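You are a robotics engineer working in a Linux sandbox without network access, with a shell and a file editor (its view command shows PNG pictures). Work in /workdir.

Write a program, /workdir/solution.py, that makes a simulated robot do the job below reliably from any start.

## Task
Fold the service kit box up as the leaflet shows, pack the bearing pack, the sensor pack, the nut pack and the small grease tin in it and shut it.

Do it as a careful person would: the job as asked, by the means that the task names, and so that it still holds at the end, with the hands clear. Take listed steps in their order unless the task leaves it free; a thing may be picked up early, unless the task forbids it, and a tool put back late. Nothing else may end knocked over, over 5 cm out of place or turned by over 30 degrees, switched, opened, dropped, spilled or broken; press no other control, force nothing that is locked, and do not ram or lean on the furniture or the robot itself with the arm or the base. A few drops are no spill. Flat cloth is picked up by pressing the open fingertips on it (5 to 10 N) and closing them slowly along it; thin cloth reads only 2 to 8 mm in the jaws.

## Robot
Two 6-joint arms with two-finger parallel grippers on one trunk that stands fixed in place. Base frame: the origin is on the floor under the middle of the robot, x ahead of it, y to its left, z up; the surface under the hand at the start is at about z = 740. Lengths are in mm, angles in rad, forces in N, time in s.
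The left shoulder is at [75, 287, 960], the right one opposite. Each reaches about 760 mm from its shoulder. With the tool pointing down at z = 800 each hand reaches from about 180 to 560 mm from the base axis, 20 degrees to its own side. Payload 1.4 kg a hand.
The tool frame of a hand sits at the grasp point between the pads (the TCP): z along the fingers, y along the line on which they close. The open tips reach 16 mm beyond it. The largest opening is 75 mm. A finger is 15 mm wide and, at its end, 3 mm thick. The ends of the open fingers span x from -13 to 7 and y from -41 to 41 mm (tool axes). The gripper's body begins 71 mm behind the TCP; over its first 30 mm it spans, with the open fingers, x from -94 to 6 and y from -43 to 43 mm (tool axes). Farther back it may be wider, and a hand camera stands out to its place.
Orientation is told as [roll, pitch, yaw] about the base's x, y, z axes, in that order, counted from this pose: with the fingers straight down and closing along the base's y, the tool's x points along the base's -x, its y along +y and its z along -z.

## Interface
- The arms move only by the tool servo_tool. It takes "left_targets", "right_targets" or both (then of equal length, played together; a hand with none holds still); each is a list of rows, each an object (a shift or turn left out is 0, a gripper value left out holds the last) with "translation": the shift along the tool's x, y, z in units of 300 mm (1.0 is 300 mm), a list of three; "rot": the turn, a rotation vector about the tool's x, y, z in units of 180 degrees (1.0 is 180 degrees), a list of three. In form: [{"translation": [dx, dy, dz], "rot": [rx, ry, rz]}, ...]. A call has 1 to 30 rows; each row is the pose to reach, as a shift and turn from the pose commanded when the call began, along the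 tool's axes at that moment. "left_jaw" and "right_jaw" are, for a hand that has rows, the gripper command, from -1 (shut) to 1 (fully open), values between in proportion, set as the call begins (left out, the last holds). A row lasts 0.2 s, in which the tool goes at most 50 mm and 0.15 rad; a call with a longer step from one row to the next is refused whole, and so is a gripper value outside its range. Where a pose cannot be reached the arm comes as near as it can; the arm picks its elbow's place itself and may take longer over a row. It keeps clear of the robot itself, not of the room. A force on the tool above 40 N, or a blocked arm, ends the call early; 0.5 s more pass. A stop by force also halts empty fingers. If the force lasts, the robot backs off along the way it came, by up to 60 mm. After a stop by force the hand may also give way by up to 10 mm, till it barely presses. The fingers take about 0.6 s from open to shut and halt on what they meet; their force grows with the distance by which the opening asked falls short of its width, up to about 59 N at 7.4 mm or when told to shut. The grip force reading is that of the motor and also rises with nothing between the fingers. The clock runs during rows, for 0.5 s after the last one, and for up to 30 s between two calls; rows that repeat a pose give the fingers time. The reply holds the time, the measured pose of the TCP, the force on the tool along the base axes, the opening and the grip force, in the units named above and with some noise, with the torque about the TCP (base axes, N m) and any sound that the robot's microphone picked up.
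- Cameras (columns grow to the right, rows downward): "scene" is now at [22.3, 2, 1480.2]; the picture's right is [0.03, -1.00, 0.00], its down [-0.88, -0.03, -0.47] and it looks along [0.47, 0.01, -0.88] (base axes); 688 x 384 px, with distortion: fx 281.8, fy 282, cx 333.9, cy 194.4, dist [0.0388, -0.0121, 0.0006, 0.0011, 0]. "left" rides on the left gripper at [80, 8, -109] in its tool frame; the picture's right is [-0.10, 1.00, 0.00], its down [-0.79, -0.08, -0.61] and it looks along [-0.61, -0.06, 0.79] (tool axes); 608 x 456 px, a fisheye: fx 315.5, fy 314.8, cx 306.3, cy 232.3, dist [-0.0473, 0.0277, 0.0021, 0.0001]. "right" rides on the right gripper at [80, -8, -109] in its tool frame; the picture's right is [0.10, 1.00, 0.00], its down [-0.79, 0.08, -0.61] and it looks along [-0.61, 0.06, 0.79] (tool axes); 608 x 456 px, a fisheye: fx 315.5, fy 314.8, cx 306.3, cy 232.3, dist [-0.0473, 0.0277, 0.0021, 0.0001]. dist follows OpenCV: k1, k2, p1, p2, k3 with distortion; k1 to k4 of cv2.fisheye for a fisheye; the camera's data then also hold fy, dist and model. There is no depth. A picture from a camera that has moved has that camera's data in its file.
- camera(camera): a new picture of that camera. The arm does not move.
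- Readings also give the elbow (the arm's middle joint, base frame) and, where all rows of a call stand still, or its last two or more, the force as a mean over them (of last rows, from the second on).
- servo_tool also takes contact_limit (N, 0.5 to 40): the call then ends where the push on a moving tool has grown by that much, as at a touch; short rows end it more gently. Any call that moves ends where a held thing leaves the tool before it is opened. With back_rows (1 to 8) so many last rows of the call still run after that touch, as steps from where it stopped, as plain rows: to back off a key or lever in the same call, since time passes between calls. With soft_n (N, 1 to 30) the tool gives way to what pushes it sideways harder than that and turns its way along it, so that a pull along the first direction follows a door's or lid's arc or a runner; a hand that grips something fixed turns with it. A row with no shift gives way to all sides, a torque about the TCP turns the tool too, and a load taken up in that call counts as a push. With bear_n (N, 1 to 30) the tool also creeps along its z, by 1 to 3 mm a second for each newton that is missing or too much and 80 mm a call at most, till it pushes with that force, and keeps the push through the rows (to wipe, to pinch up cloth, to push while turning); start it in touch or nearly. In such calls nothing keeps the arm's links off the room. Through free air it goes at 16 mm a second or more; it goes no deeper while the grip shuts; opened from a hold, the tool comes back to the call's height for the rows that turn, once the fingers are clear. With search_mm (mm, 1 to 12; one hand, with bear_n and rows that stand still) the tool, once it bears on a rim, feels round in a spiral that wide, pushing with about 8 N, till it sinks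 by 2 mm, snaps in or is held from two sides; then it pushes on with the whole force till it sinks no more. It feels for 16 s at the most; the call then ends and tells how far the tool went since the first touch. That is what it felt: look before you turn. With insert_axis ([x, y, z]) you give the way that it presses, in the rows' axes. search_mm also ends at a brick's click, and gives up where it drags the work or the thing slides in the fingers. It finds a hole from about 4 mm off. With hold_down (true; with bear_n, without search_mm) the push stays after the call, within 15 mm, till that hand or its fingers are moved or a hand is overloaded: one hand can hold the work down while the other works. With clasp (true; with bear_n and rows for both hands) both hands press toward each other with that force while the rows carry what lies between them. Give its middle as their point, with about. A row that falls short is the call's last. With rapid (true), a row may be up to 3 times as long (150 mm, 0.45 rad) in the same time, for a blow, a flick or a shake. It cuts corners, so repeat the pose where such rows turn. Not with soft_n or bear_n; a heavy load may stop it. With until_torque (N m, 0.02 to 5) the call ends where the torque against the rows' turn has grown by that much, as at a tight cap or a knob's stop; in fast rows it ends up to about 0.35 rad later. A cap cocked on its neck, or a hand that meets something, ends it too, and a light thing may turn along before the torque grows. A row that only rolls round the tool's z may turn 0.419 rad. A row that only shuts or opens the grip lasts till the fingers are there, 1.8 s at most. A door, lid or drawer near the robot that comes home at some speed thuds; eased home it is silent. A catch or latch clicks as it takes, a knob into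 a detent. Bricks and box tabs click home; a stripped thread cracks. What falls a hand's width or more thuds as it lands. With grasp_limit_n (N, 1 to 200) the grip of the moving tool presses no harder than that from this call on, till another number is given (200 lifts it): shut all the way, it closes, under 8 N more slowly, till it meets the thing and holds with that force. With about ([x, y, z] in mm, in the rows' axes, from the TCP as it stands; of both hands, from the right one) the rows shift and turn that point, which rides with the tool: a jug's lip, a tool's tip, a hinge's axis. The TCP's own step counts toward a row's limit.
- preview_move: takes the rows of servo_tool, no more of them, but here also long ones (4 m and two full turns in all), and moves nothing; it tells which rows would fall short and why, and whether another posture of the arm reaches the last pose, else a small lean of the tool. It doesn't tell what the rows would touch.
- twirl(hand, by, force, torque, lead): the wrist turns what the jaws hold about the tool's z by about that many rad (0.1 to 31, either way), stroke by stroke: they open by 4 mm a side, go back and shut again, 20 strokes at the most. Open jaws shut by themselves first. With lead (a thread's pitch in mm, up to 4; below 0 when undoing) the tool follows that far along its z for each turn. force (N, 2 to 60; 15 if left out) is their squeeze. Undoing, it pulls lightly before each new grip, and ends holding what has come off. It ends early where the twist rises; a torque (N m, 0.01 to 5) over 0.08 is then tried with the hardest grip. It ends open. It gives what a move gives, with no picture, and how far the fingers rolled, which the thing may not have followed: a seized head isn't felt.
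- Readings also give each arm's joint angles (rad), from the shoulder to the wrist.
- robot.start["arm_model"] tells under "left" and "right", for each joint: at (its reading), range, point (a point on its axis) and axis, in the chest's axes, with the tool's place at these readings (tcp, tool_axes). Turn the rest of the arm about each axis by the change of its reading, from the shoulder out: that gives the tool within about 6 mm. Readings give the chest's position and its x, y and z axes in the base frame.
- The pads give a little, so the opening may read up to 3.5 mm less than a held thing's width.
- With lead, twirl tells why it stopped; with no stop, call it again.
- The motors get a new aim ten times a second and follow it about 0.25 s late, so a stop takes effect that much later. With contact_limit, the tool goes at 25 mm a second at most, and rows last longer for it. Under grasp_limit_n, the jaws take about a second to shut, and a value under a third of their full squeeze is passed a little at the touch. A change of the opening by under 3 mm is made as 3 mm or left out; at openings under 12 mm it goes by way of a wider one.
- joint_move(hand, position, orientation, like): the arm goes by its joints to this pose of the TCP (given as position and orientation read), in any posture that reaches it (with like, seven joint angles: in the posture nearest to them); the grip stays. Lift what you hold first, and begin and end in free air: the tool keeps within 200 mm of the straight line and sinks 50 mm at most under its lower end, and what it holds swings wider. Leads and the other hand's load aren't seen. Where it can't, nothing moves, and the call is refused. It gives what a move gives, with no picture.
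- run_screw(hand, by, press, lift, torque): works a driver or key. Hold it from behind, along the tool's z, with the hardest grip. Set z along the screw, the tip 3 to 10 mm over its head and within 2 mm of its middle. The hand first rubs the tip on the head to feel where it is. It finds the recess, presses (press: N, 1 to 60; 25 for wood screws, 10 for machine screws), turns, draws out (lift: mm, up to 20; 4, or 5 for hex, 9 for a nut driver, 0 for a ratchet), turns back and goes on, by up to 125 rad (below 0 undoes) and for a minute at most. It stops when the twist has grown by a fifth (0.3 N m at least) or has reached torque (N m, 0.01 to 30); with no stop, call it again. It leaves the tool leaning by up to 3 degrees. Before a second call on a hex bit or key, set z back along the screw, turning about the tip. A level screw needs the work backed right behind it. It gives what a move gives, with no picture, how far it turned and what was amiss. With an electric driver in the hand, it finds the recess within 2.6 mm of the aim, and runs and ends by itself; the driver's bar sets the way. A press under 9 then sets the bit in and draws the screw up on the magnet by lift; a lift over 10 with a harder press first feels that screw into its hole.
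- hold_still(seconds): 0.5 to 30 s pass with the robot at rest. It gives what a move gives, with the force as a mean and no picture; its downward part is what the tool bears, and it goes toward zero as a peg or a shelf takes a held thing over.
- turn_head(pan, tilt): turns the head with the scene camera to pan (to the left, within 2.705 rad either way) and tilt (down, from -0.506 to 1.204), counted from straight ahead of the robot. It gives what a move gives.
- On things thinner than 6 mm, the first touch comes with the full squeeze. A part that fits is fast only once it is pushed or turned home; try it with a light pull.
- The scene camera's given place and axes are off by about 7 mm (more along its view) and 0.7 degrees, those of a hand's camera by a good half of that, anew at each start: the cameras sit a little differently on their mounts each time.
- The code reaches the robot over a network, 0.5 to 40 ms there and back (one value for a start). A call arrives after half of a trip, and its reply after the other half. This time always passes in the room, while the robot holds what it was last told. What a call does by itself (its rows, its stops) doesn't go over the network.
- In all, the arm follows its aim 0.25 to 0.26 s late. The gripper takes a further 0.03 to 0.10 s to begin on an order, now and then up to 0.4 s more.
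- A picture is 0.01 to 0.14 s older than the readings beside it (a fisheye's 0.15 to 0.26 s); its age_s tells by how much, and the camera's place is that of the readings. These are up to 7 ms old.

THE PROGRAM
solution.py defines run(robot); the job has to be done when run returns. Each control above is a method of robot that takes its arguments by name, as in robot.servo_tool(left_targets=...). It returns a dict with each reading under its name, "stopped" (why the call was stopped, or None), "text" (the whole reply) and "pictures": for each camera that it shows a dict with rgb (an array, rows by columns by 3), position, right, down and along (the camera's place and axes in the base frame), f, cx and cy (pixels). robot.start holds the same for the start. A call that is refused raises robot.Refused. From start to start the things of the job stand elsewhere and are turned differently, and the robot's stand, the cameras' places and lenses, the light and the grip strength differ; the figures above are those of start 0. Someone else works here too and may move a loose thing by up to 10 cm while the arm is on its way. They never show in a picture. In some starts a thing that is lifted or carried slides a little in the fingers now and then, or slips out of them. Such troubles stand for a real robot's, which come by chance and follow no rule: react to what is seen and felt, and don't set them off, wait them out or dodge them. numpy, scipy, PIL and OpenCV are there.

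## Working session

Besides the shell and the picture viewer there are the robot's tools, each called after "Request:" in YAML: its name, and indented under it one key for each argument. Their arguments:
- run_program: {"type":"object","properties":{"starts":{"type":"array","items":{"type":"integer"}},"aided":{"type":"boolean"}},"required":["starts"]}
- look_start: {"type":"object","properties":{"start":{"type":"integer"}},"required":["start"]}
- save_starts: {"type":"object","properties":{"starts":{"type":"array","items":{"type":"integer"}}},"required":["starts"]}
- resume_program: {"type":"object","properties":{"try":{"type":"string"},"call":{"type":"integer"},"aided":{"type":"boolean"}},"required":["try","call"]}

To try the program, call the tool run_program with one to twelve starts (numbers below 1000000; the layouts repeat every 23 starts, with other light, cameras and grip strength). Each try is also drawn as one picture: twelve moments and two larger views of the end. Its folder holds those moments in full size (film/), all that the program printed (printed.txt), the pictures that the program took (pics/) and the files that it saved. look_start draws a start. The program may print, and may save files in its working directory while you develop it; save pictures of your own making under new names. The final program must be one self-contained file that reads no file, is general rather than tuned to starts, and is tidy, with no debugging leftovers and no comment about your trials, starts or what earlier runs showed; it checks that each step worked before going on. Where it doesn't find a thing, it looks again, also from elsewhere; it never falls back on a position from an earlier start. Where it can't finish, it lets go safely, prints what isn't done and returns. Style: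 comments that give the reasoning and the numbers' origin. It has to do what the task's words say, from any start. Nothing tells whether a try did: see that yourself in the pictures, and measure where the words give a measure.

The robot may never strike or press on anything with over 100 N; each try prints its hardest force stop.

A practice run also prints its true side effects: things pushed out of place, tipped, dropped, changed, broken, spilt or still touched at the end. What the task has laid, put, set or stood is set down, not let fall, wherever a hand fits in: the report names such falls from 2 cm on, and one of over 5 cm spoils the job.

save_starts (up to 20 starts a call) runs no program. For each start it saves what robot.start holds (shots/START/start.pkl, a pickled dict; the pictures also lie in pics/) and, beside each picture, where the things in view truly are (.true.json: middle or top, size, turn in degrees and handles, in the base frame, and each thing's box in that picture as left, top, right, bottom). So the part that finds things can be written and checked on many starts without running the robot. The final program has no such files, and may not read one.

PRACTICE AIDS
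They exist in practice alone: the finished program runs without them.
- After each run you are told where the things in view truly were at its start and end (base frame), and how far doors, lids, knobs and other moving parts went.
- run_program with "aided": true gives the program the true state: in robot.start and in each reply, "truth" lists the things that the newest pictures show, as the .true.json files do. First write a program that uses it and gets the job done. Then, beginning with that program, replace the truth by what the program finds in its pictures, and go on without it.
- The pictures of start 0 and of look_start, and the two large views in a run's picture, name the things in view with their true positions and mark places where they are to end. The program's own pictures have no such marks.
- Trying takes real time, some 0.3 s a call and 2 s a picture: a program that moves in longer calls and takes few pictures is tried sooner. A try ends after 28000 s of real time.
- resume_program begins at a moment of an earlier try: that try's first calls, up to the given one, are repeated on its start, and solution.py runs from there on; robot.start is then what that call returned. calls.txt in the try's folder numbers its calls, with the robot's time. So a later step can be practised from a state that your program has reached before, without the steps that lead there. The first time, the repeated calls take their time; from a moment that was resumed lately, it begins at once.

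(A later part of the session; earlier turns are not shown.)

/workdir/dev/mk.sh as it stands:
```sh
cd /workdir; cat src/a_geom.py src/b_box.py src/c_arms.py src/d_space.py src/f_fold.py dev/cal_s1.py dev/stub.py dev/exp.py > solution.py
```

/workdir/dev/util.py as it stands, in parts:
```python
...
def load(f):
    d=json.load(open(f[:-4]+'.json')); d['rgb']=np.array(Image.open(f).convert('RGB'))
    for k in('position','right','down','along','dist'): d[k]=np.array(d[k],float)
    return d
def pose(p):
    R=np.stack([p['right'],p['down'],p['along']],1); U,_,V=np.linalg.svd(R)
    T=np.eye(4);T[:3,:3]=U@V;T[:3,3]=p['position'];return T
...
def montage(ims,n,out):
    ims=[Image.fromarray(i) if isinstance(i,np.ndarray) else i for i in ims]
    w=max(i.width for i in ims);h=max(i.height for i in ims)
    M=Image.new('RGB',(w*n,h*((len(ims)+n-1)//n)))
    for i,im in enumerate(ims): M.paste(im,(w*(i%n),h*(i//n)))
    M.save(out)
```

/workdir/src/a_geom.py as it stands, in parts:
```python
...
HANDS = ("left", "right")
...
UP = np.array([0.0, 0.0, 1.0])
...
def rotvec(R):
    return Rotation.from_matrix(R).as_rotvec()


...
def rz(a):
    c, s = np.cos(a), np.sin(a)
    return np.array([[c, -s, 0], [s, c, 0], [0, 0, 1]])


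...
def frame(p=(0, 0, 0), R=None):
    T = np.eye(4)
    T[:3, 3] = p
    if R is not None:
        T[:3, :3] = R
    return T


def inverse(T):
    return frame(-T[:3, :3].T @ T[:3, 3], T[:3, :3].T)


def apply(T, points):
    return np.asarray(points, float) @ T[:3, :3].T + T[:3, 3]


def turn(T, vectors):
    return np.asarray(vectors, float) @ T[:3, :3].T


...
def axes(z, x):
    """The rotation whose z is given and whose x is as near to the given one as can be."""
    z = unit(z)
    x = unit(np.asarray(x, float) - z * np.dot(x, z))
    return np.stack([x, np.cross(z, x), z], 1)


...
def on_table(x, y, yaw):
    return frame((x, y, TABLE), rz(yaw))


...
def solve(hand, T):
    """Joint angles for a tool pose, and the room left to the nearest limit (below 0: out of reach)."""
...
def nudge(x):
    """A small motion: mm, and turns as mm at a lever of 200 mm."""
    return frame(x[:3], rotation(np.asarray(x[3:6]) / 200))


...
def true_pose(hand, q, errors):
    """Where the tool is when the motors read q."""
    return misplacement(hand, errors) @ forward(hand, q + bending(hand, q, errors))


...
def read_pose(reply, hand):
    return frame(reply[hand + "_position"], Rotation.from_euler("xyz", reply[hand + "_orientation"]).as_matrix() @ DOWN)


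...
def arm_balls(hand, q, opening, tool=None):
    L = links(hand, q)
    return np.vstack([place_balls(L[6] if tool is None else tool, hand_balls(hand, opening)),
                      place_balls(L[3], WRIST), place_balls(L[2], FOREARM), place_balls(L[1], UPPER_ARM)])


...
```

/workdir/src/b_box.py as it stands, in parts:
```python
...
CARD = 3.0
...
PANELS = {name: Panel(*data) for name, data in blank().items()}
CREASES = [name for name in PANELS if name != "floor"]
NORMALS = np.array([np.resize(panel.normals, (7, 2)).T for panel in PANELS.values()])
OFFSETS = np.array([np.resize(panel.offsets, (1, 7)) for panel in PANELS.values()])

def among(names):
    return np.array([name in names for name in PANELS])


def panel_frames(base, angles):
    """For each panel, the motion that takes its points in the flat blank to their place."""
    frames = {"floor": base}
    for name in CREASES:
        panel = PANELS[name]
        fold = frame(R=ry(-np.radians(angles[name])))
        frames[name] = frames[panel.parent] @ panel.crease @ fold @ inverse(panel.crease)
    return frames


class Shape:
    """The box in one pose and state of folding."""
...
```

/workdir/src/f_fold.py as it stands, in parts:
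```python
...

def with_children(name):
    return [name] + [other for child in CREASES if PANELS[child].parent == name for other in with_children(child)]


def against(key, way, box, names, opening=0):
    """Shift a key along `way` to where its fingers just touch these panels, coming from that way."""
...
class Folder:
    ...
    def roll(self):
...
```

```bash
cd /workdir/dev; pgrep -af map.py; cat map460.txt; cat map410.txt 2>/dev/null; grep -n "seat(0, 75" ../src/f_fold.py
```

```text
                     ps-     ps+     ss-     ss+      b-      b+      f-      f+      pt      sf    roll     pw-     pw+     sw-     sw+      pf      sb      ff    shut
(460, -60, -20)      r23     r-5  r38/39  r20/44  l31/42      ~~  l22/38  r22/39      r2  r39/42  r25/42      --      --  l32/17      ~~     l36  l32/28  l31/3431/39/33 92s
(460, 0, -20)        r22     r-9  r38/38  r16/44  l32/42      ~~  l31/35  r11/42    r-11  r39/42  r17/42    l-13      --  l30/10      ~~     l35  l32/28  l31/2531/39/33 93s
(460, 60, -20)       r21     r-7  r38/38   r9/44  l32/42  l22/38  l32/26   r4/42      l6  r39/42      ~~      l4      --      ~~      ~~     l34  l32/29  l25/34      -- 95s
(460, 120, -20)      l12      --  l36/44   r9/44  l32/42  l22/38  l32/27      ~~     l10  r39/42      ~~      l5      --      ~~      ~~     l34  l29/29  l25/34      -- 105s
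(460, 180, -20)      l15      --  l38/42  l-7/18  l32/42  l10/38  l32/28   l-3/6      l9  r39/42      ~~      l2      --      ~~      ~~      l2  l28/10  l22/10      -- 108s
(460, 240, -20)      l21      --  l38/42   l4/38  l32/42  l-2/38  l32/29   l12/4      l8  r34/42      ~~      l5      --      ~~      ~~     l-2      ~~      ~~      -- 138s
(460, -60, 0)         r9      --  l40/42  r-5/44  r31/30 l-12/42  r29/40  r24/40     r10  r37/42      ~~     l10    l-40  l35/15   l3/21     l32  l36/33  l27/4034/39/33 44s
(460, 0, 0)           l5      --  l40/42 l-11/42  r16/34  l22/38  l16/30  r22/38      r3  r37/42      ~~     l18    l-43  l33/17   l6/18     l38  l37/33  l31/3635/39/33 45s
(460, 60, 0)          l9      --  l40/42  l-5/44  l29/40  l24/38  l31/24 r-12/42    r-11  r37/42      ~~     l18      --      ~~   l8/12     l38  l36/33  l31/3634/39/33 58s
(460, 120, 0)        l11      --  l40/40   l4/42  l32/42  l24/38  l32/14      ~~    l-11  r37/42      ~~     l18      --      ~~    l6/4     l35  l34/33   l35/734/39/33 61s
(460, 180, 0)        l19      --  l40/39   l5/38  l32/42  l24/38  l32/14 l-11/15     l11  r35/42      ~~     l18    l-46      ~~      ~~     l34  l33/18  l34/1031/39/33 93s
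(460, 240, 0)        l20      --  l40/42   l5/38  l32/42  l22/38   l32/4   l1/10     l11  r35/42      ~~     l16    l-41      ~~      ~~     l34      ~~      ~~20/39/31 120s
(460, -60, 20)       l21     l-7  l38/38   l9/44  r32/30   l4/42  r32/42  r22/38      r8  r36/42      ~~     l29     l42  r12/41  l29/27      l2  l37/34  l18/4038/31/25 65s
(460, 0, 20)         l22     l-9  l38/38  l16/44  r31/35  l11/42  r32/42      ~~      r8  r36/42      ~~     l29     l44  r12/41  l28/36      l5  l37/34  l27/4038/31/25 65s
(460, 60, 20)        l23     l-5  l38/39  l20/44  r22/38  l22/38  r31/42      ~~     r-3  r36/42      ~~     l23     l41   r9/41  l28/36      l9  l37/34  l33/3838/31/25 66s
265:        return steps + [seat(0, 75, 0, 26, None)]
```

```bash
cd /workdir/dev; ls ../runs/038_start1/pics | head -30; ls ../runs/047_start1/pics ../runs/060_start1/pics ../runs/048_start1/pics; cat ../runs/047_start1/pics/$(ls ../runs/047_start1/pics | grep json | grep -v true| tail -1)
```

```text
049_scene.json
049_scene.png
050_scene.json
050_scene.png
065_scene.json
065_scene.png
080_scene.json
080_scene.png
094_scene.json
094_scene.png
108_scene.json
108_scene.png
122_scene.json
122_scene.png
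../runs/047_start1/pics:
168_scene.json
168_scene.png
169_scene.json
169_scene.png
189_scene.json
189_scene.png
200_scene.json
200_scene.png
211_scene.json
211_scene.png
222_scene.json
222_scene.png
233_scene.json
233_scene.png
246_scene.json
246_scene.png
257_scene.json
257_scene.png
268_scene.json
268_scene.png
279_scene.json
279_scene.png

../runs/048_start1/pics:
249_scene.json
249_scene.png
250_scene.json
250_scene.png
262_right.json
262_right.png
267_scene.json
267_scene.png

../runs/060_start1/pics:
322_scene.json
322_scene.png
323_scene.json
323_scene.png
324_left.json
324_left.png
325_right.json
325_right.png
353_scene.json
353_scene.png
380_scene.json
380_scene.png
391_scene.json
391_scene.png
393_scene.json
393_scene.png
{"position": [17.1, 2.8, 1475.8], "right": [0.0439, -0.999, 0.0], "down": [-0.9103, -0.04, -0.412], "along": [0.4116, 0.0181, -0.9112], "f": 256.3, "cx": 333.9, "cy": 194.4, "fy": 256.5, "dist": [0.0388, -0.0121, 0.0006, 0.0011, 0], "model": "radial", "age_s": 0.051}
```

```bash
cd /workdir/dev; export OMP_NUM_THREADS=1 OPENBLAS_NUM_THREADS=1; cat > col.py <<'E'
from util import *
ims=[];tiles=[]
for s in range(26):
    d=pickle.load(open(f'../shots/{s}/start.pkl','rb'));o=f'{s:2d}'
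    for c in('scene','left','right'):
        f=cv2.GaussianBlur(d['pictures'][c]['rgb'].astype(np.float32),(0,0),1.5)+1
        L=np.log(f);u=L[...,0]-L[...,1];v=L[...,2]-L[...,1];ok=f.max(2)>70
        H,_,_=np.histogram2d(u[ok],v[ok],80,[[-2,2],[-2,2]]);H=cv2.GaussianBlur(H,(0,0),1)
        g=np.arange(80)*.05-1.975;U,V=np.meshgrid(g,g,indexing='ij')
        i=np.unravel_index((H*((U<-.3)&(U+V<-.55))).argmax(),H.shape);t=np.array([U[i],V[i]]);m=ok&(np.hypot(u-t[0],v-t[1])<.15);t=np.array([np.median(u[m]),np.median(v[m])]);lt=np.median(f[m][:,1])
        i=np.unravel_index((H*(np.hypot(U-t[0]-.9,V-t[1])<.27)).argmax(),H.shape);k=np.array([U[i],V[i]]);m=ok&(np.hypot(u-k[0],v-k[1])<.12)
        if m.sum()>300: k=np.array([np.median(u[m]),np.median(v[m])])
        else: k=k*np.nan
        o+=f' | {t[0]:5.2f} {t[1]:5.2f} {lt:3.0f} d {k[0]-t[0]:5.2f} {k[1]-t[1]:5.2f}'
    print(o)
    if s in(0,3,7,12,13,20): ims+=[cv2.resize(d['pictures'][c]['rgb'],(456,342)) for c in('left','right')]
montage(ims,4,'../pics/m.png')
E
python3 col.py; cat map460.txt | tail -n +17
```

```text
 0 | -0.51 -0.32 149 d  0.70 -0.04 | -0.46 -0.32 184 d  0.66 -0.03 | -0.45 -0.32 164 d  0.66 -0.04
 1 | -0.49 -0.26 155 d  0.70 -0.04 | -0.50 -0.26 145 d  0.69 -0.03 | -0.43 -0.27 154 d  0.65 -0.05
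 2 | -0.47 -0.23 147 d  0.66 -0.05 | -0.45 -0.27 151 d  0.67 -0.04 | -0.52 -0.22 135 d  0.67 -0.04
 3 | -0.56 -0.16 163 d  0.70 -0.02 | -0.58 -0.19 177 d  0.72 -0.02 | -0.53 -0.21 170 d  0.70 -0.02
 4 | -0.49 -0.25 149 d  0.68 -0.04 | -0.56 -0.25 162 d  0.71 -0.03 | -0.51 -0.25 127 d  0.69 -0.03
 5 | -0.47 -0.24 168 d  0.66 -0.05 | -0.51 -0.24 153 d  0.68 -0.04 | -0.53 -0.22 158 d  0.66 -0.05
 6 | -0.56 -0.25 150 d  0.70 -0.05 | -0.57 -0.28 174 d  0.71 -0.04 | -0.51 -0.27 141 d  0.67 -0.06
 7 | -0.58 -0.17 146 d  0.72 -0.04 | -0.55 -0.18 173 d  0.71 -0.02 | -0.57 -0.15 146 d  0.71 -0.02
 8 | -0.48 -0.23 149 d  0.67 -0.05 | -0.49 -0.23 152 d  0.67 -0.04 | -0.46 -0.24 145 d  0.64 -0.04
 9 | -0.54 -0.25 167 d  0.72 -0.03 | -0.52 -0.28 154 d  0.74 -0.02 | -0.45 -0.26 164 d  0.68 -0.04
10 | -0.49 -0.31 159 d  0.70 -0.03 | -0.43 -0.33 145 d  0.71 -0.03 | -0.52 -0.27 136 d  0.71 -0.03
11 | -0.54 -0.26 165 d  0.69 -0.05 | -0.51 -0.30 164 d  0.70 -0.04 | -0.45 -0.28 169 d  0.64 -0.06
12 | -0.92 -0.06 169 d  0.63  0.06 | -0.49 -0.27 171 d  0.69 -0.03 | -0.44 -0.31 127 d  0.68 -0.04
13 | -0.59 -0.28 161 d  0.75 -0.01 | -0.60 -0.22 155 d  0.75 -0.01 | -0.60 -0.25 147 d  0.62  0.20
14 | -0.54 -0.25 144 d  0.72 -0.02 | -0.50 -0.28 157 d  0.73 -0.02 | -0.52 -0.23 150 d  0.70 -0.03
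15 | -0.53 -0.24 144 d  0.69 -0.03 | -0.58 -0.20 157 d  0.70 -0.03 | -0.52 -0.26 138 d  0.68 -0.03
16 | -0.57 -0.27 156 d  0.73 -0.03 | -0.52 -0.30 160 d  0.73 -0.02 | -0.55 -0.27 140 d  0.73 -0.02
17 | -0.50 -0.24 167 d  0.66 -0.04 | -0.52 -0.26 197 d  0.69 -0.02 | -0.44 -0.28 171 d  0.64 -0.04
18 | -0.51 -0.24 138 d  0.68 -0.04 | -0.54 -0.20 147 d  0.69 -0.04 | -0.58 -0.19 156 d  0.67 -0.04
19 | -0.52 -0.24 155 d  0.69 -0.03 | -0.51 -0.28 161 d  0.72 -0.02 | -0.50 -0.25 157 d  0.68 -0.03
20 | -0.53 -0.23 167 d  0.70 -0.05 | -0.45 -0.31 126 d  0.72 -0.03 | -0.46 -0.28 147 d  0.62  0.08
21 | -0.47 -0.28 173 d  0.65 -0.04 | -0.50 -0.29 167 d  0.68 -0.02 | -0.43 -0.28 182 d  0.62 -0.04
22 | -0.47 -0.32 129 d  0.69 -0.04 | -0.46 -0.33 152 d  0.68 -0.04 | -0.52 -0.32 146 d  0.70 -0.03
23 | -0.50 -0.26 159 d  0.67 -0.04 | -0.47 -0.29 163 d  0.67 -0.04 | -0.51 -0.24 158 d  0.66 -0.05
24 | -0.52 -0.24 141 d  0.67 -0.04 | -0.52 -0.24 182 d  0.67 -0.03 | -0.49 -0.24 171 d  0.65 -0.04
25 | -0.50 -0.23 144 d  0.66 -0.04 | -0.48 -0.24 153 d  0.66 -0.04 | -0.44 -0.27 124 d  0.67 -0.05
(460, 120, 20)       l22     l17  l38/39  l20/44  r13/38  l24/38  r27/42      ~~    r-32  r36/42      ~~     l17     l37      ~~   l27/9     l12  l38/34  l33/3838/31/25 68s
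(460, 180, 20)       l20     l15  l38/38  l20/43  l27/38  l24/38      ~~      ~~    r-34  r33/42      ~~     l11     l33      ~~      ~~     l24  l38/28  l33/3038/31/25 101s
```

View /workdir/pics/m.png

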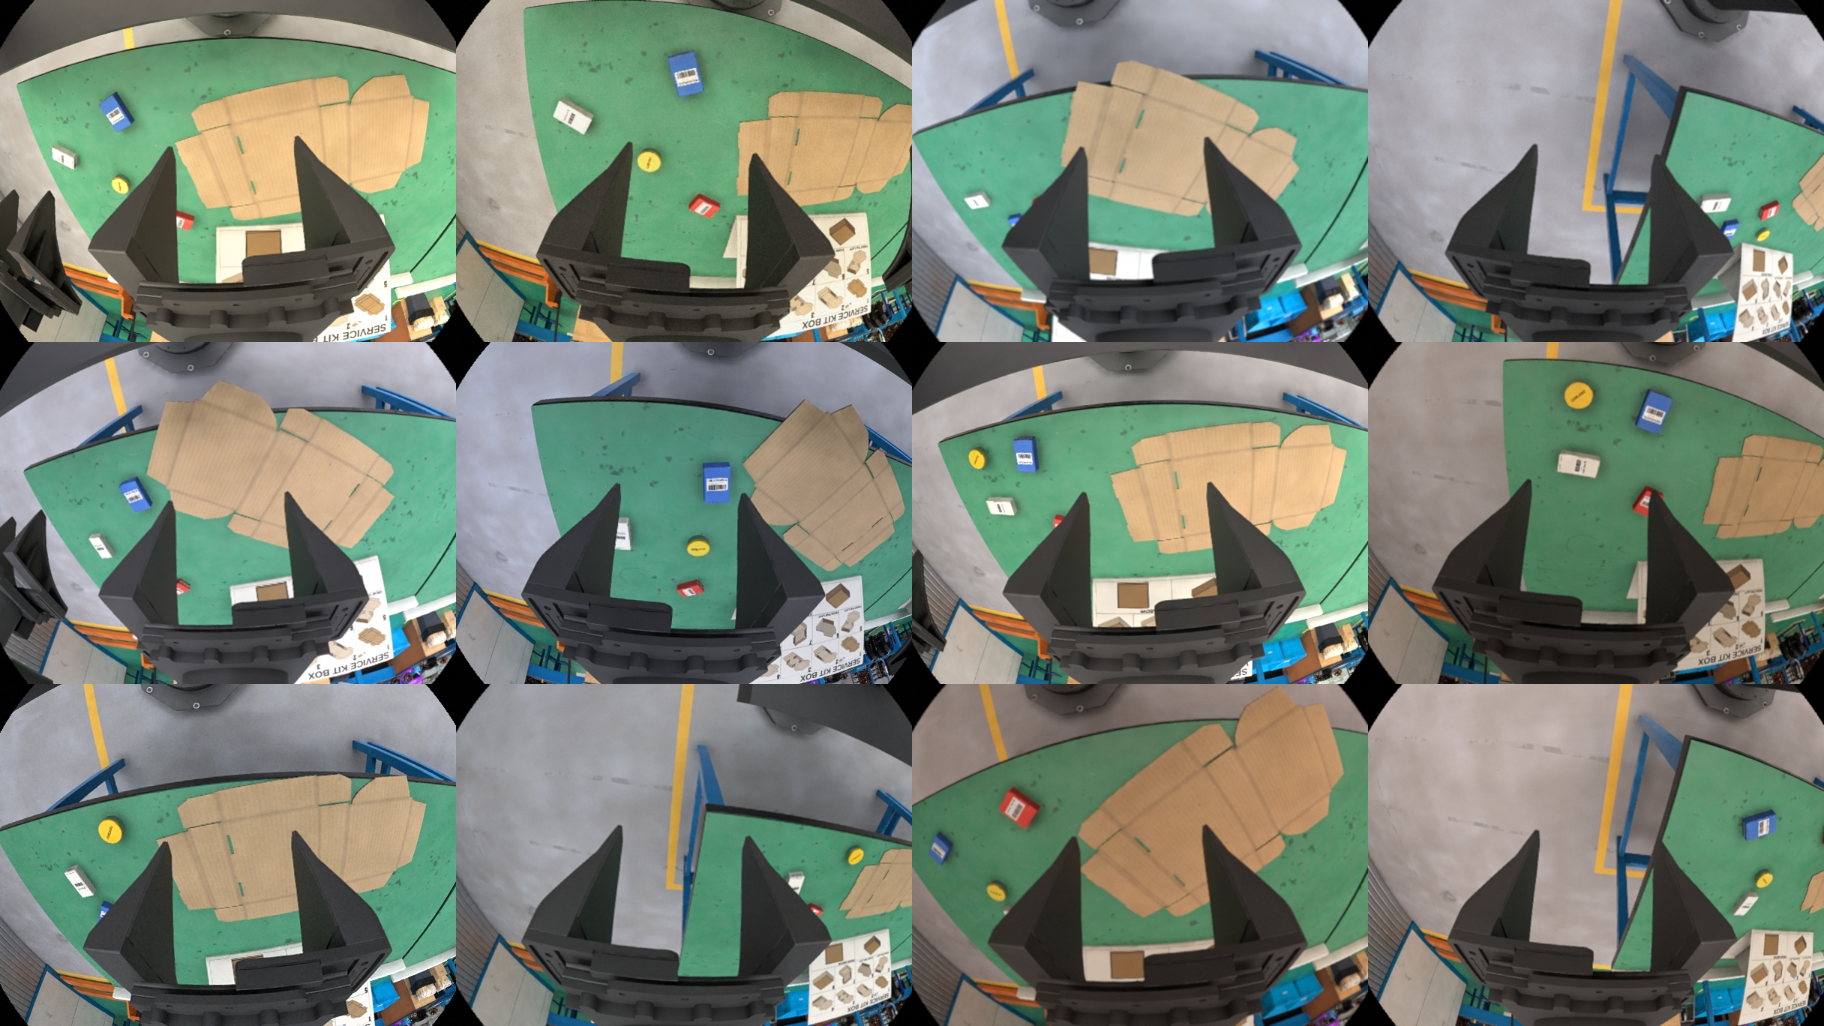

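```bash
cd /workdir/dev; export OMP_NUM_THREADS=1 OPENBLAS_NUM_THREADS=1; time python3 tips.py | tail -16; tail -n +19 map460.txt
```

```text
[  2.74   5.31   8.79  15.35  21.46  -5.29 -19.05 -28.55 -38.5 ] 0.17221792998800306 0.2382608460263288
[  2.73   5.31   8.78  15.34  21.46  -5.29 -19.05 -28.55 -38.5 ] 0.18840951263134992 0.2289065302141185
[  2.73   5.3    8.78  15.34  21.45  -5.3  -19.06 -28.55 -38.51] 0.19459332082130032 0.2264719542570476
[  2.73   5.31   8.77  15.33  21.45  -5.29 -19.06 -28.56 -38.5 ] 0.1955405391727037 0.2500496950818044
[  2.73   5.3    8.77  15.33  21.44  -5.3  -19.06 -28.55 -38.51] 0.1971111645861573 0.2197717923144215
left [ 0.09 -0.55  1.31  0.42 -0.23 -0.11] [2.3  2.22 5.28 0.7  0.39 0.72]
[[  -0.0977   -0.7872   -0.6089   79.7619]
 [   0.9952   -0.0774   -0.0595    8.1272]
 [  -0.0003   -0.6118    0.791  -109.1285]
 [   0.        0.        0.        1.    ]]
right [-0.2227 -0.0926 -0.0847  0.4833  0.5568 -0.0087] [2.701  1.6457 4.519  0.7451 0.5541 0.8174]
[[   0.0975   -0.7871   -0.6091   80.1367]
 [   0.9952    0.0768    0.06     -7.4208]
 [  -0.0004   -0.612     0.7908 -108.583 ]
 [   0.        0.        0.        1.    ]]
[ 4.7903 -1.3919 -0.0039 -0.2204 -0.4408 -0.9   ] [ 5.2462  1.1971 -1.9064  0.098   0.6469 -1.0886]
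(460, 240, 20)       l18     l27  l38/38  l11/40  l32/38  l24/38      ~~      ~~      l7  r30/42      ~~     l11     l30      ~~      ~~     l21      ~~      ~~34/20/13 125s
(460, -60, -40)      r33     r29  l38/44  r32/44  l31/42      ~~  l28/37   r4/42    r-12  r39/42      ~~      --      --  l33/13      ~~      --  l19/30 l-19/37      -- 42s
(460, 0, -40)        r27     r28  l38/44  r32/44  l32/39      ~~  l32/26  r-7/42      l9  r39/42   r8/39    l-46      --  l33/11      ~~      --  l19/29      ~~      -- 74s
real	0m28.182s
user	0m16.693s
sys	0m0.134s
```

```bash
cd /workdir; python3 - <<'E'
s=open('src/b_box.py').read()
s=s.replace('''def panel_frames(base, angles):''','''def with_children(name):
    return [name] + [other for child in CREASES if PANELS[child].parent == name for other in with_children(child)]


def panel_frames(base, angles):''')
s+='''
    def hits(self, origin, rays, names=PANELS):
        """How far each ray (columns) goes till it meets each of these panels (rows); infinite where it misses."""
        chosen = among(names)
        back, planes = self.backward[chosen], PLANES[chosen]
        room = -(back @ np.append(origin, 1))[:, None] @ planes
        rate = rays.astype(np.float32) @ (back[:, :3, :3].transpose(0, 2, 1) @ planes[:, :3]).astype(np.float32)
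        way = room.astype(np.float32) / (rate + 1e-12)
        enter, leave = np.where(rate < 0, way, 0).max(2), np.where(rate < 0, np.inf, way).min(2)
        return np.where(enter < leave, enter, np.inf)
'''
s=s.replace('''

def among(names):''','''# Each panel as a solid: the planes (a, b, c, d) of its rims and faces; inside it, ax + by + cz + d is below 0.
PLANES = np.array([np.vstack([np.column_stack([normals.T, np.zeros(7), -offsets[0]]), (0, 0, -1, 0), (0, 0, 1, -CARD)]).T
                   for normals, offsets in zip(NORMALS, OFFSETS)])


def among(names):''')
open('src/b_box.py','w').write(s)
s=open('src/f_fold.py').read()
s=s.replace('''def with_children(name):
    return [name] + [other for child in CREASES if PANELS[child].parent == name for other in with_children(child)]


''','')
open('src/f_fold.py','w').write(s)
E
cat > src/e1_picture.py <<'E'


# ---------------------------------------------------------------- pictures
# Colours are told apart by their hue: log(red / green) and log(blue / green), which shade leaves alone.
# Each picture is first balanced so that the table has the colour below; the hues were measured that way.

TABLE_COLOUR = np.array([90.0, 150.0, 117.0])
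HUES = {"table": (-0.51, -0.25), "card": (0.18, -0.29)}


def sample(image, uv):
    """The image's values at these pixel positions; 0 outside it."""
    flat = np.clip(uv, -9, 9999).astype(np.float32).reshape(-1, uv.shape[-2], 2)
    return cv2.remap(image.astype(np.float32, copy=False), flat, None, cv2.INTER_LINEAR).reshape(uv.shape[:-1] + image.shape[2:])


def hue_of(rgb):
    return np.log(rgb[..., ::2] / rgb[..., 1:2])


def table_colour(rgb):
    """The commonest green in a picture; None if there is too little of it."""
    pixels = rgb[::3, ::3].reshape(-1, 3)
    hue = hue_of(pixels)
    green = (hue[:, 0] < -0.3) & (hue[:, 1] < 0.05) & (pixels[:, 1] > 70)
    if green.sum() < 400:
        return None
    green &= np.linalg.norm(hue - np.median(hue[green], 0), axis=1) < 0.15
    return np.median(pixels[green], 0)


class Picture:
    def __init__(self, camera, data, usual_table):
        self.camera, self.data = camera, data
        self.reported = frame(data["position"], axes(data["along"], data["right"]))
        self.pose = self.reported                  # where the camera is believed to have been
        self.matrix = np.array([[data["f"], 0, data["cx"]], [0, data["fy"], data["cy"]], [0, 0, 1]])
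        self.fisheye, self.dist = data["model"] == "fisheye", np.array(data["dist"], float)
        rgb = cv2.GaussianBlur(data["rgb"].astype(np.float32), (0, 0), 0.8) + 1
        self.table = table_colour(rgb)
        if self.table is None:
            self.table = usual_table
        self.rgb = rgb * (TABLE_COLOUR / self.table).astype(np.float32)
        self.hue, self.light = hue_of(self.rgb), self.rgb.max(2)
        self.card = self.has_hue("card", 0.16) & (self.light > 55)
        # The grippers are nearly black; what lies behind them is unknown.
        dark = cv2.morphologyEx(((self.light < 80) & ~self.card).astype(np.uint8), cv2.MORPH_OPEN, np.ones((5, 5)))
        self.seen = 1 - cv2.dilate(dark, np.ones((7, 7)))

    def has_hue(self, name, within):
        return ((self.hue - np.float32(HUES[name])) ** 2).sum(2) < within ** 2

    def project(self, points, pose=None):
        x, y, z = np.moveaxis(apply(inverse(self.pose if pose is None else pose), points), -1, 0)
        k = self.dist
        if self.fisheye:
            r = np.hypot(x, y) + 1e-9
            angle = np.arctan2(r, z)
            a2 = angle ** 2
            scale = angle * (1 + a2 * (k[0] + a2 * (k[1] + a2 * (k[2] + a2 * k[3])))) / r
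            u, v = x * scale, y * scale
        else:
            x, y = x / np.maximum(z, 1), y / np.maximum(z, 1)
            r2 = np.minimum(x * x + y * y, 3)
            scale = 1 + r2 * (k[0] + r2 * (k[1] + r2 * k[4]))
            u, v = x * scale + 2 * k[2] * x * y + k[3] * (r2 + 2 * x * x), y * scale + k[2] * (r2 + 2 * y * y) + 2 * k[3] * x * y
        return np.stack([u, v], -1) * self.matrix.diagonal()[:2] + self.matrix[:2, 2]

    def rays(self, uv):
        undistort = cv2.fisheye.undistortPoints if self.fisheye else cv2.undistortPoints
        xy = undistort(uv.astype(float)[:, None], self.matrix, self.dist)[:, 0]
        rays = np.column_stack([xy, np.ones(len(xy))])
        return turn(self.pose, rays / np.linalg.norm(rays, axis=1)[:, None])

    def hide(self, balls):
        """Mark what the arms may cover as unknown. Balls close to the camera are its own dark gripper."""
        local = apply(inverse(self.pose), balls[:, :3])
        distances = np.linalg.norm(local, axis=1)
        for (u, v), radius, distance, depth in zip(self.project(balls[:, :3]), balls[:, 3], distances, local[:, 2]):
            if depth > 0.3 * distance and radius > 20 and distance > 3 * radius:
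                size = self.data["f"] * (radius + 14) / (distance if self.fisheye else depth ** 1.5 / distance ** 0.5)
                cv2.circle(self.seen, (int(u), int(v)), int(size), 0, -1)


def best_of(score, start, spans, counts, rounds=3):
    """Grid search that closes in: score takes rows of parameters. Gives the best row and its score."""
    best, spans = np.array(start, float), np.array(spans, float)
    for _ in range(rounds):
        grid = np.stack(np.meshgrid(*(np.linspace(-s, s, n) for s, n in zip(spans, counts))), -1).reshape(-1, len(spans)) + best
        scores = np.concatenate([score(grid[i:i + 2000]) for i in range(0, len(grid), 2000)])
        best, spans, counts = grid[scores.argmax()], 2 * spans / (np.array(counts) - 1), [7] * len(spans)
    return best, scores.max()


def camera_mount(picture, tool, opening):
    """Where a hand's camera sits in the tool's frame: as reported, but shifted so that the fingers' outline fits."""
    outline = np.array([(6, 15.3, -30), (6, 8.8, -15), (6, 5.3, 0), (6, 2.7, 16), (6, 0, 16), (-5.3, 0, 16), (-19.1, 0, 0), (-28.6, 0, -15)])
    outline = np.vstack([np.linspace(a, b, 8)[1:-1] for a, b in zip(outline, outline[1:])]) + (0, opening / 2, 0)
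    points, mount = np.vstack([outline, outline[::-1] * (1, -1, 1)]), inverse(tool) @ picture.reported
    along = np.gradient(picture.project(points, mount).reshape(-1, 6, 2), axis=1).reshape(-1, 2)
    outward = along[:, ::-1] * (-1, 1) / np.linalg.norm(along, axis=1)[:, None]
    light = np.minimum(picture.light, 130)

    def contrast(shifts, gap):
        uv = picture.project(points - shifts[:, None], mount)
        return (sample(light, uv + gap * outward) - sample(light, uv - gap * outward)).mean(1)

    shift = best_of(lambda shifts: contrast(shifts, 3), (0, 0, 0), (14, 10, 14), (19, 15, 19), 1)[0]
    return frame(best_of(lambda shifts: contrast(shifts, 1), shift, (3, 3, 3), (9, 9, 9))[0]) @ mount
E
cat > src/e2_belief.py <<'E'


# ---------------------------------------------------------------- what the pictures tell of the box and the arms
# One Kalman filter holds the errors of both arms and of the head's camera, the box's place and its creases'
# angles. Its measurements are the places where the box's outline shows against something that is not card.

ERRORS = {"left": slice(0, 18), "right": slice(18, 36), "scene": slice(36, 42)}
PLACE, ANGLES, SHAKE = slice(42, 45), slice(45, 59), slice(59, 65)
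# An arm's errors: joint offsets and sag in hundredths of a rad (per N m), then its stand as a nudge.
ARM_MEAN = np.array([0, 0, 0, 0, 0, 0, 0, 0.13, 0.1, 1.2, 1.1, 0, 0, 0, 0, 0, 0, 0])
ARM_SPREAD = np.array([1.5, 2.5, 2.5, 5, 3, 5, 0, 0.15, 0.3, 0.7, 0.7, 0.5, 8, 6, 4, 2.5, 2.5, 2.5])
SCENE_SPREAD = np.array([7, 7, 11, 2.5, 2.5, 2.5])
FAMILIES = np.array([among(with_children(name)) for name in CREASES]).T


def rim_points():
    """Points every 7 mm along all panels' rims: the panel's number, the point and the outward direction."""
    rows = []
    for i, panel in enumerate(PANELS.values()):
        for a, b, normal in zip(panel.outline, np.roll(panel.outline, -1, 0), panel.normals):
            count = int(np.linalg.norm(b - a) / 7)
            rows += [(i, *(a + (b - a) * (k + 0.5) / count), CARD / 2, *normal, 0) for k in range(count)]
    rows = np.array(rows)
    return rows[:, 0].astype(int), rows[:, 1:4], rows[:, 4:]


RIM_PANEL, RIM_POINT, RIM_OUTWARD = rim_points()


def dots(a, b):
    return (a * b).sum(-1, keepdims=True)


def units(vectors):
    return vectors / (np.linalg.norm(vectors, axis=-1, keepdims=True) + 1e-12)


def outline(box, picture):
    """The points of the box's outline in a picture: their panels, places, and outward directions across the view."""
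    frames = np.array([box.frames[name] for name in PANELS])[RIM_PANEL]
    points, outward = (np.einsum("nij,nj->ni", frames[:, :3, :3], v) for v in (RIM_POINT, RIM_OUTWARD))
    points, face, eye = points + frames[:, :3, 3], frames[:, :3, 2], picture.pose[:3, 3]
    view = points - eye
    # Where the rim itself shows, the outline is its far edge.
    points = points + face * CARD / 2 * np.sign(dots(view, face)) * -np.sign(dots(view, outward))
    across_view = units(np.cross(np.cross(face, outward), view))
    facing = dots(across_view, outward)
    across_view *= np.sign(facing)
    beyond = points + across_view * (3 + 3 * np.linalg.norm(view, axis=1)[:, None] / picture.data["f"])
    free = np.isinf(box.hits(eye, units(beyond - eye))).all(0) & (abs(facing[:, 0]) > 0.08)
    return RIM_PANEL[free], points[free], across_view[free]


def find_edges(picture, uv, normals, spread):
    """Along each normal, how far it is to the likeliest change from card to something else; NaN where none shows."""
    reach = np.clip(3 * spread + 2.5, 0, 60)
    s = np.arange(-np.ceil(reach.max()) - 3, np.ceil(reach.max()) + 3.1, 0.5)
    lines = uv[:, None] + s[:, None] * normals[:, None]
    warmth = sample(picture.rgb @ np.float32([1, -0.5, -0.5]), lines)
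    card, seen = sample(picture.card, lines), sample(picture.seen, lines)
    fall = warmth[:, 4:-8] - warmth[:, 8:-4]
    peak = (fall >= np.roll(fall, 1, 1)) & (fall > np.roll(fall, -1, 1)) & (fall > 10)
    peak &= (card[:, :-12] > 0.5) & (card[:, 12:] < 0.5) & (seen[:, 6:-6] > 0.9) & (abs(s[6:-6]) < reach[:, None])
    peak[:, [0, -1]] = False
    best = np.where(peak, np.log(np.clip(fall, 1, 30)) - (s[6:-6] / reach[:, None]) ** 2, -9).argmax(1).clip(1, fall.shape[1] - 2)
    before, at, after = (fall[np.arange(len(uv)), best + k] for k in (-1, 0, 1))
    return np.where(peak.any(1), s[6:-6][best] + 0.25 * (after - before) / (2 * at - before - after + 1e-9), np.nan)


class Belief:
    def __init__(self):
        self.mean = np.concatenate([ARM_MEAN, ARM_MEAN, np.zeros(29)])
        self.cover = np.diag(np.concatenate([ARM_SPREAD, ARM_SPREAD, SCENE_SPREAD, np.zeros(3), np.full(14, 0.7), np.zeros(6)]) ** 2)
        self.mount = {}

    def box(self):
        x, y, yaw = self.mean[PLACE]
        return Shape(on_table(x, y, yaw / 200), zip(CREASES, self.mean[ANGLES]))

    def assume(self, slots, values, spread):
        """Forget what was known of these entries."""
        self.mean[slots], self.cover[slots], self.cover[:, slots] = values, 0, 0
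        self.loosen(slots, spread)

    def loosen(self, slots, spread):
        slots = np.arange(len(self.mean))[slots]
        self.cover[slots, slots] += np.square(spread)

    def camera(self, picture, mean):
        """SHAKE is the part of a camera's error that belongs to one picture alone."""
        errors, shake = mean[ERRORS[picture.camera]], nudge(mean[SHAKE])
        if picture.camera == "scene":
            return picture.reported @ nudge(errors) @ shake
        return true_pose(picture.camera, picture.joints, errors) @ shake @ self.mount[picture.camera]

    def motions(self, picture, box):
        """How a unit of each entry moves the box against the camera: rows of (shift at the origin, turn)."""
        rows = np.zeros((len(self.mean), 6))
        for i in np.r_[ERRORS[picture.camera], SHAKE]:
            change = picture.pose @ inverse(self.camera(picture, self.mean + 0.01 * (np.arange(len(self.mean)) == i)))
            rows[i] = np.append(change[:3, 3], rotvec(change[:3, :3])) / 0.01
        pivots = [(box.base[:3, 3], UP / 200)] + [(C[:3, 3], -np.radians(C[:3, 1])) for C in map(box.crease, CREASES)]
        rows[PLACE.start:ANGLES.stop] = [*np.eye(6)[:2], *(np.append(np.cross(point, axis), axis) for point, axis in pivots)]
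        return rows

    def align(self, picture, unsure=()):
        """Fit the outline to a picture, leaving out some panels. Gives each point's panel and whether it was found."""
        self.assume(SHAKE, 0, 0.2 if picture.camera == "scene" else 1.0)
        prior, cover, floor = self.mean.copy(), self.cover, 0
        picture.pose = self.camera(picture, prior)
        motions = self.motions(picture, self.box())
        for _ in range(6):
            panels, points, outward = outline(self.box(), picture)
            uv = picture.project(points)
            used = (sample(picture.seen, uv) > 0.9) & ~among(unsure)[panels] if len(uv) else []
            if np.sum(used) < 8:
                self.mean = prior
                return panels[:0], np.zeros(0, bool)
            panels, points, outward, uv = panels[used], points[used], outward[used], uv[used]
            slopes = np.stack([picture.project(points + 0.1 * step) - uv for step in np.eye(3)], 2) / 0.1
            along = np.einsum("nij,nj->ni", slopes, np.cross(outward, points - picture.pose[:3, 3]))
            normals = units(along[:, ::-1] * (1, -1))
            pull = np.einsum("ni,nij->nj", normals, slopes)
            normals, pull = (v * np.sign(dots(pull, outward)) for v in (normals, pull))
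            J = np.column_stack([pull, np.cross(points, pull)]) @ motions.T
            J[:, ANGLES] *= FAMILIES[panels]
            spread = np.maximum(np.sqrt(((J @ cover) * J).sum(1)), floor)
            offsets = find_edges(picture, uv, normals, spread)
            found = np.isfinite(offsets)
            # An edge is good to half a pixel and the blank's measures to half a mm; five neighbours share their errors.
            noise = np.hypot(0.5, 0.5 * np.linalg.norm(pull[found], axis=1))
            J, wanted = J[found], offsets[found] + J[found] @ (self.mean - prior)
            for softness in (0.6, 0.3, 0.15, 0.08):
                misses = wanted - J @ (self.mean - prior)
                weights = 1 / (5 * noise ** 2) / (1 + (misses / (1.5 * noise + softness * spread[found])) ** 2) ** 2
                cover = np.linalg.solve(np.eye(len(prior)) + self.cover @ (J.T * weights) @ J, self.cover)
                self.mean = prior + cover @ J.T @ (weights * wanted)
            picture.pose, floor = self.camera(picture, self.mean), np.median(spread) / 2.5
        self.cover = (cover + cover.T) / 2
        misses = abs(wanted - J @ (self.mean - prior))
        found[found] = misses < 1 + 2 * noise
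        self.misses = misses  # DEV
        return panels, found


def locate(box, pictures, spans, counts):
    """The shift and turn (as in PLACE) that lay the box over most card in these pictures."""
    points = np.vstack([apply(box.frames[name], RIM_POINT[RIM_PANEL == i][::4] - 4 * RIM_OUTWARD[RIM_PANEL == i][::4])
                        for i, name in enumerate(PANELS)]) - box.base[:3, 3]
    maps = [cv2.GaussianBlur((2.0 * picture.card - 1) * picture.seen, (0, 0), 1.5).astype(np.float32) for picture in pictures]

    def score(rows):
        placed = np.einsum("rij,nj->rni", [rz(yaw / 200) for yaw in rows[:, 2]], points) + (rows * (1, 1, 0))[:, None] + box.base[:3, 3]
        return sum(sample(image, picture.project(placed)).mean(1) for image, picture in zip(maps, pictures)) / len(pictures)

    return best_of(score, (0, 0, 0), spans, counts)
E
cat > dev/v0.py <<'E'
from util import *
import time,sys
exec(''.join(open('/workdir/src/'+n).read() for n in('a_geom.py','b_box.py','e1_picture.py','e2_belief.py')))
tp=json.load(open('../truth_pose.json'))
def mk(b,c,data,r):
    p=Picture(c,data,TABLE_COLOUR);Q={h:solve(h,read_pose(r,h))[0] for h in HANDS};p.joints=Q.get(c)
    if c!='scene' and c not in b.mount: b.mount[c]=camera_mount(p,read_pose(r,c),r[c+'_opening'])
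    b.mean[SHAKE]=0;p.pose=b.camera(p,b.mean)
    for h in HANDS: p.hide(arm_balls(h,Q[h],r[h+'_opening'],true_pose(h,Q[h],b.mean[ERRORS[h]])))
    return p
def draw(b,p,box=None,k=1):
    im=np.clip(p.rgb,0,255).astype(np.uint8);im[p.seen==0]//=2;im=cv2.resize(im,None,fx=k,fy=k)
    for u,v in (p.project(outline(box or b.box(),p)[1])+.5)*k-.5: cv2.circle(im,(int(round(u)),int(round(v))),1,(255,0,255),-1)
    return im
if __name__=='__main__':
  ims=[]
  for s in range(26):
    d=pickle.load(open(f'../shots/{s}/start.pkl','rb'));b=Belief();t=time.time()
    P={c:mk(b,c,d['pictures'][c],d) for c in('scene','left','right')}
    x,y,a=tp[s%23];b.assume(PLACE,(x+4,y-4,a*200+3),(10,10,8));o=f'{s:2d}'
    for c,p in P.items():
        pan,f=b.align(p);o+=f' | {len(f):3d} {f.mean() if len(f) else 0:.2f} {np.median(b.misses):.2f}'
        if c!='scene': o+=f' {(b.mount[c]-inverse(read_pose(d,c))@p.reported)[:3,3]}'
        if s in map(int,sys.argv[1:]): ims.append(draw(b,p))
    print(o,(b.mean[PLACE]-(x,y,a*200)),f'{time.time()-t:.1f}s')
  if ims: montage(ims,3,'../pics/m.png')
E
cd dev;  export OMP_NUM_THREADS=1 OPENBLAS_NUM_THREADS=1; python3 v0.py 1 7 13
```

```text
Traceback (most recent call last):
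  File "/workdir/dev/v0.py", line 22, in <module>
    pan,f=b.align(p);o+=f' | {len(f):3d} {f.mean() if len(f) else 0:.2f} {np.median(b.misses):.2f}'
          ~~~~~~~^^^
  File "<string>", line 607, in align
  File "<string>", line 574, in box
  File "<string>", line 356, in __init__
  File "<string>", line 346, in panel_frames
TypeError: 'zip' object is not subscriptable
```

```bash
cd /workdir; sed -i 's/zip(CREASES, self.mean\[ANGLES\]))/dict(zip(CREASES, self.mean[ANGLES])))/' src/e2_belief.py; cd dev;  export OMP_NUM_THREADS=1 OPENBLAS_NUM_THREADS=1; python3 v0.py 1 7 13
```

```text
 0 | 157 0.98 0.12 | 187 0.98 0.14 [-4.83 -3.11  3.28] | 158 0.98 0.10 [-1.81 -4.04  3.69] [ 8.03 -6.56 -1.89] 0.5s
 1 | 146 0.99 0.12 | 175 0.99 0.15 [0.5  4.62 2.03] | 169 0.99 0.13 [ 0.67  5.8  -1.33] [ 1.82 -4.58 -0.89] 0.5s
 2 | 104 0.99 0.10 | 160 0.95 0.14 [-1.22 -5.21  7.28] | 117 0.99 0.14 [-2.06  4.62  6.81] [ 5.61 -2.84  0.13] 0.6s
 3 | 142 0.99 0.08 | 154 0.98 0.12 [-3.36 -2.01  1.72] |  78 0.97 0.15 [2.31 1.01 0.31] [-2.09 -4.7   0.07] 0.3s
 4 | 172 0.99 0.12 | 198 0.99 0.15 [ 5.42  0.17 -0.53] | 128 0.95 0.12 [ 3.19 -1.01  0.  ] [ 5.2  -7.17 -0.26] 0.4s
 5 | 117 0.97 0.10 | 173 0.98 0.14 [-0.17  4.29 -4.03] | 159 0.98 0.09 [ 0.89  0.67 -7.61] [1.57 1.63 0.23] 0.4s
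 6 | 134 0.99 0.11 | 166 0.99 0.15 [ 5.17 -3.02 -0.28] | 121 0.99 0.13 [ 0.25 -1.26  1.06] [-2.61 -4.24  0.41] 0.4s
 7 | 133 0.98 0.12 | 171 0.99 0.12 [ 8.03  1.68 -2.47] | 185 0.98 0.16 [-2.36  3.02  3.5 ] [4.86 0.37 0.59] 0.4s
 8 | 113 1.00 0.12 | 200 0.99 0.20 [-0.08  1.93  6.39] |  59 0.93 0.16 [-6.47 -2.94  6.39] [11.02 -4.98 -0.62] 0.4s
 9 | 167 0.96 0.11 | 172 0.99 0.17 [-0.17 -2.61  0.75] | 126 0.96 0.14 [-2.61  4.37  1.44] [ 0.61 -1.09  1.58] 0.5s
10 |  88 0.99 0.16 | 178 0.98 0.15 [-0.25  0.75  2.53] | 133 0.95 0.08 [-2.31  3.27  3.31] [ 3.23 -2.06 -0.19] 0.5s
11 | 111 0.98 0.13 | 151 0.97 0.10 [-2.78  1.35  2.11] | 171 0.97 0.14 [-0.97 -1.43 -0.19] [ 1.52 -2.61 -0.42] 0.4s
12 | 150 0.96 0.11 | 188 0.99 0.13 [-2.39 -3.44  3.86] | 158 0.96 0.12 [-3.44  3.95  1.64] [11.41 -4.   -1.03] 0.4s
13 | 116 0.97 0.14 | 156 0.97 0.15 [-0.81 -0.17  9.56] | 123 0.92 0.10 [-3.53  1.18  6.22] [1.3  0.86 1.31] 0.5s
14 | 164 0.99 0.12 | 174 0.98 0.14 [-1.94 -1.35  1.92] | 174 0.99 0.13 [ 5.08 -2.44 -5.17] [ 6.31 -2.67 -0.2 ] 0.4s
15 | 114 0.96 0.12 | 178 0.99 0.14 [ 3.11 -1.43 -0.33] | 125 0.98 0.08 [ 2.44  3.52 -0.81] [3.53 0.56 0.9 ] 0.5s
16 | 126 0.99 0.11 | 166 0.98 0.15 [ 0.33 -1.76 -1.08] | 115 0.97 0.12 [ 3.53  0.58 -2.39] [-0.57 -4.49  0.32] 0.4s
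17 | 115 0.97 0.12 | 138 0.99 0.14 [ 2.61 -1.76 -0.89] | 129 0.98 0.11 [ 1.72 -0.58  4.08] [ 7.63 -3.62 -1.04] 0.2s
18 | 164 0.99 0.11 | 158 0.98 0.20 [-5.08 -1.6  12.86] | 120 0.97 0.14 [ 1.97 -2.19 -0.25] [-0.59 -1.38  0.09] 0.3s
19 | 153 0.99 0.11 | 192 0.98 0.15 [ 4.33  0.08 -2.94] | 154 0.97 0.10 [-0.17 -1.35  4.67] [ 0.81 -3.44  2.14] 0.2s
20 | 115 0.98 0.13 | 192 0.99 0.16 [-5.25  0.5   9.5 ] |  48 0.85 0.24 [ 2.44 -1.18  1.42] [ 1.91 -0.65  0.58] 0.4s
21 | 162 0.96 0.09 | 186 0.99 0.18 [-6.06  1.43  3.44] | 101 0.98 0.12 [ 5.08 -5.13 -8.28] [-0.14 -4.06 -1.37] 0.5s
22 | 147 0.97 0.13 | 177 0.99 0.15 [-2.86  2.52  9.83] | 125 0.95 0.12 [ 0.83 -1.93  0.06] [ 3.79 -3.55  0.85] 0.4s
23 | 151 0.97 0.11 | 192 0.98 0.17 [ 2.39  1.26 -1.25] | 133 0.97 0.08 [3.61 1.35 2.42] [ 8.79 -5.8  -1.14] 0.4s
24 | 134 0.99 0.14 | 171 0.98 0.13 [ 4.92  0.83 -1.17] | 158 0.99 0.14 [-1.64  0.17  6.64] [ 1.21 -4.51 -2.57] 0.4s
25 | 147 0.99 0.09 | 169 0.98 0.16 [-4.83  3.36  6.47] | 143 0.97 0.12 [ 3.03 -3.79 -3.11] [ 3.97 -2.38  1.95] 0.4s
```

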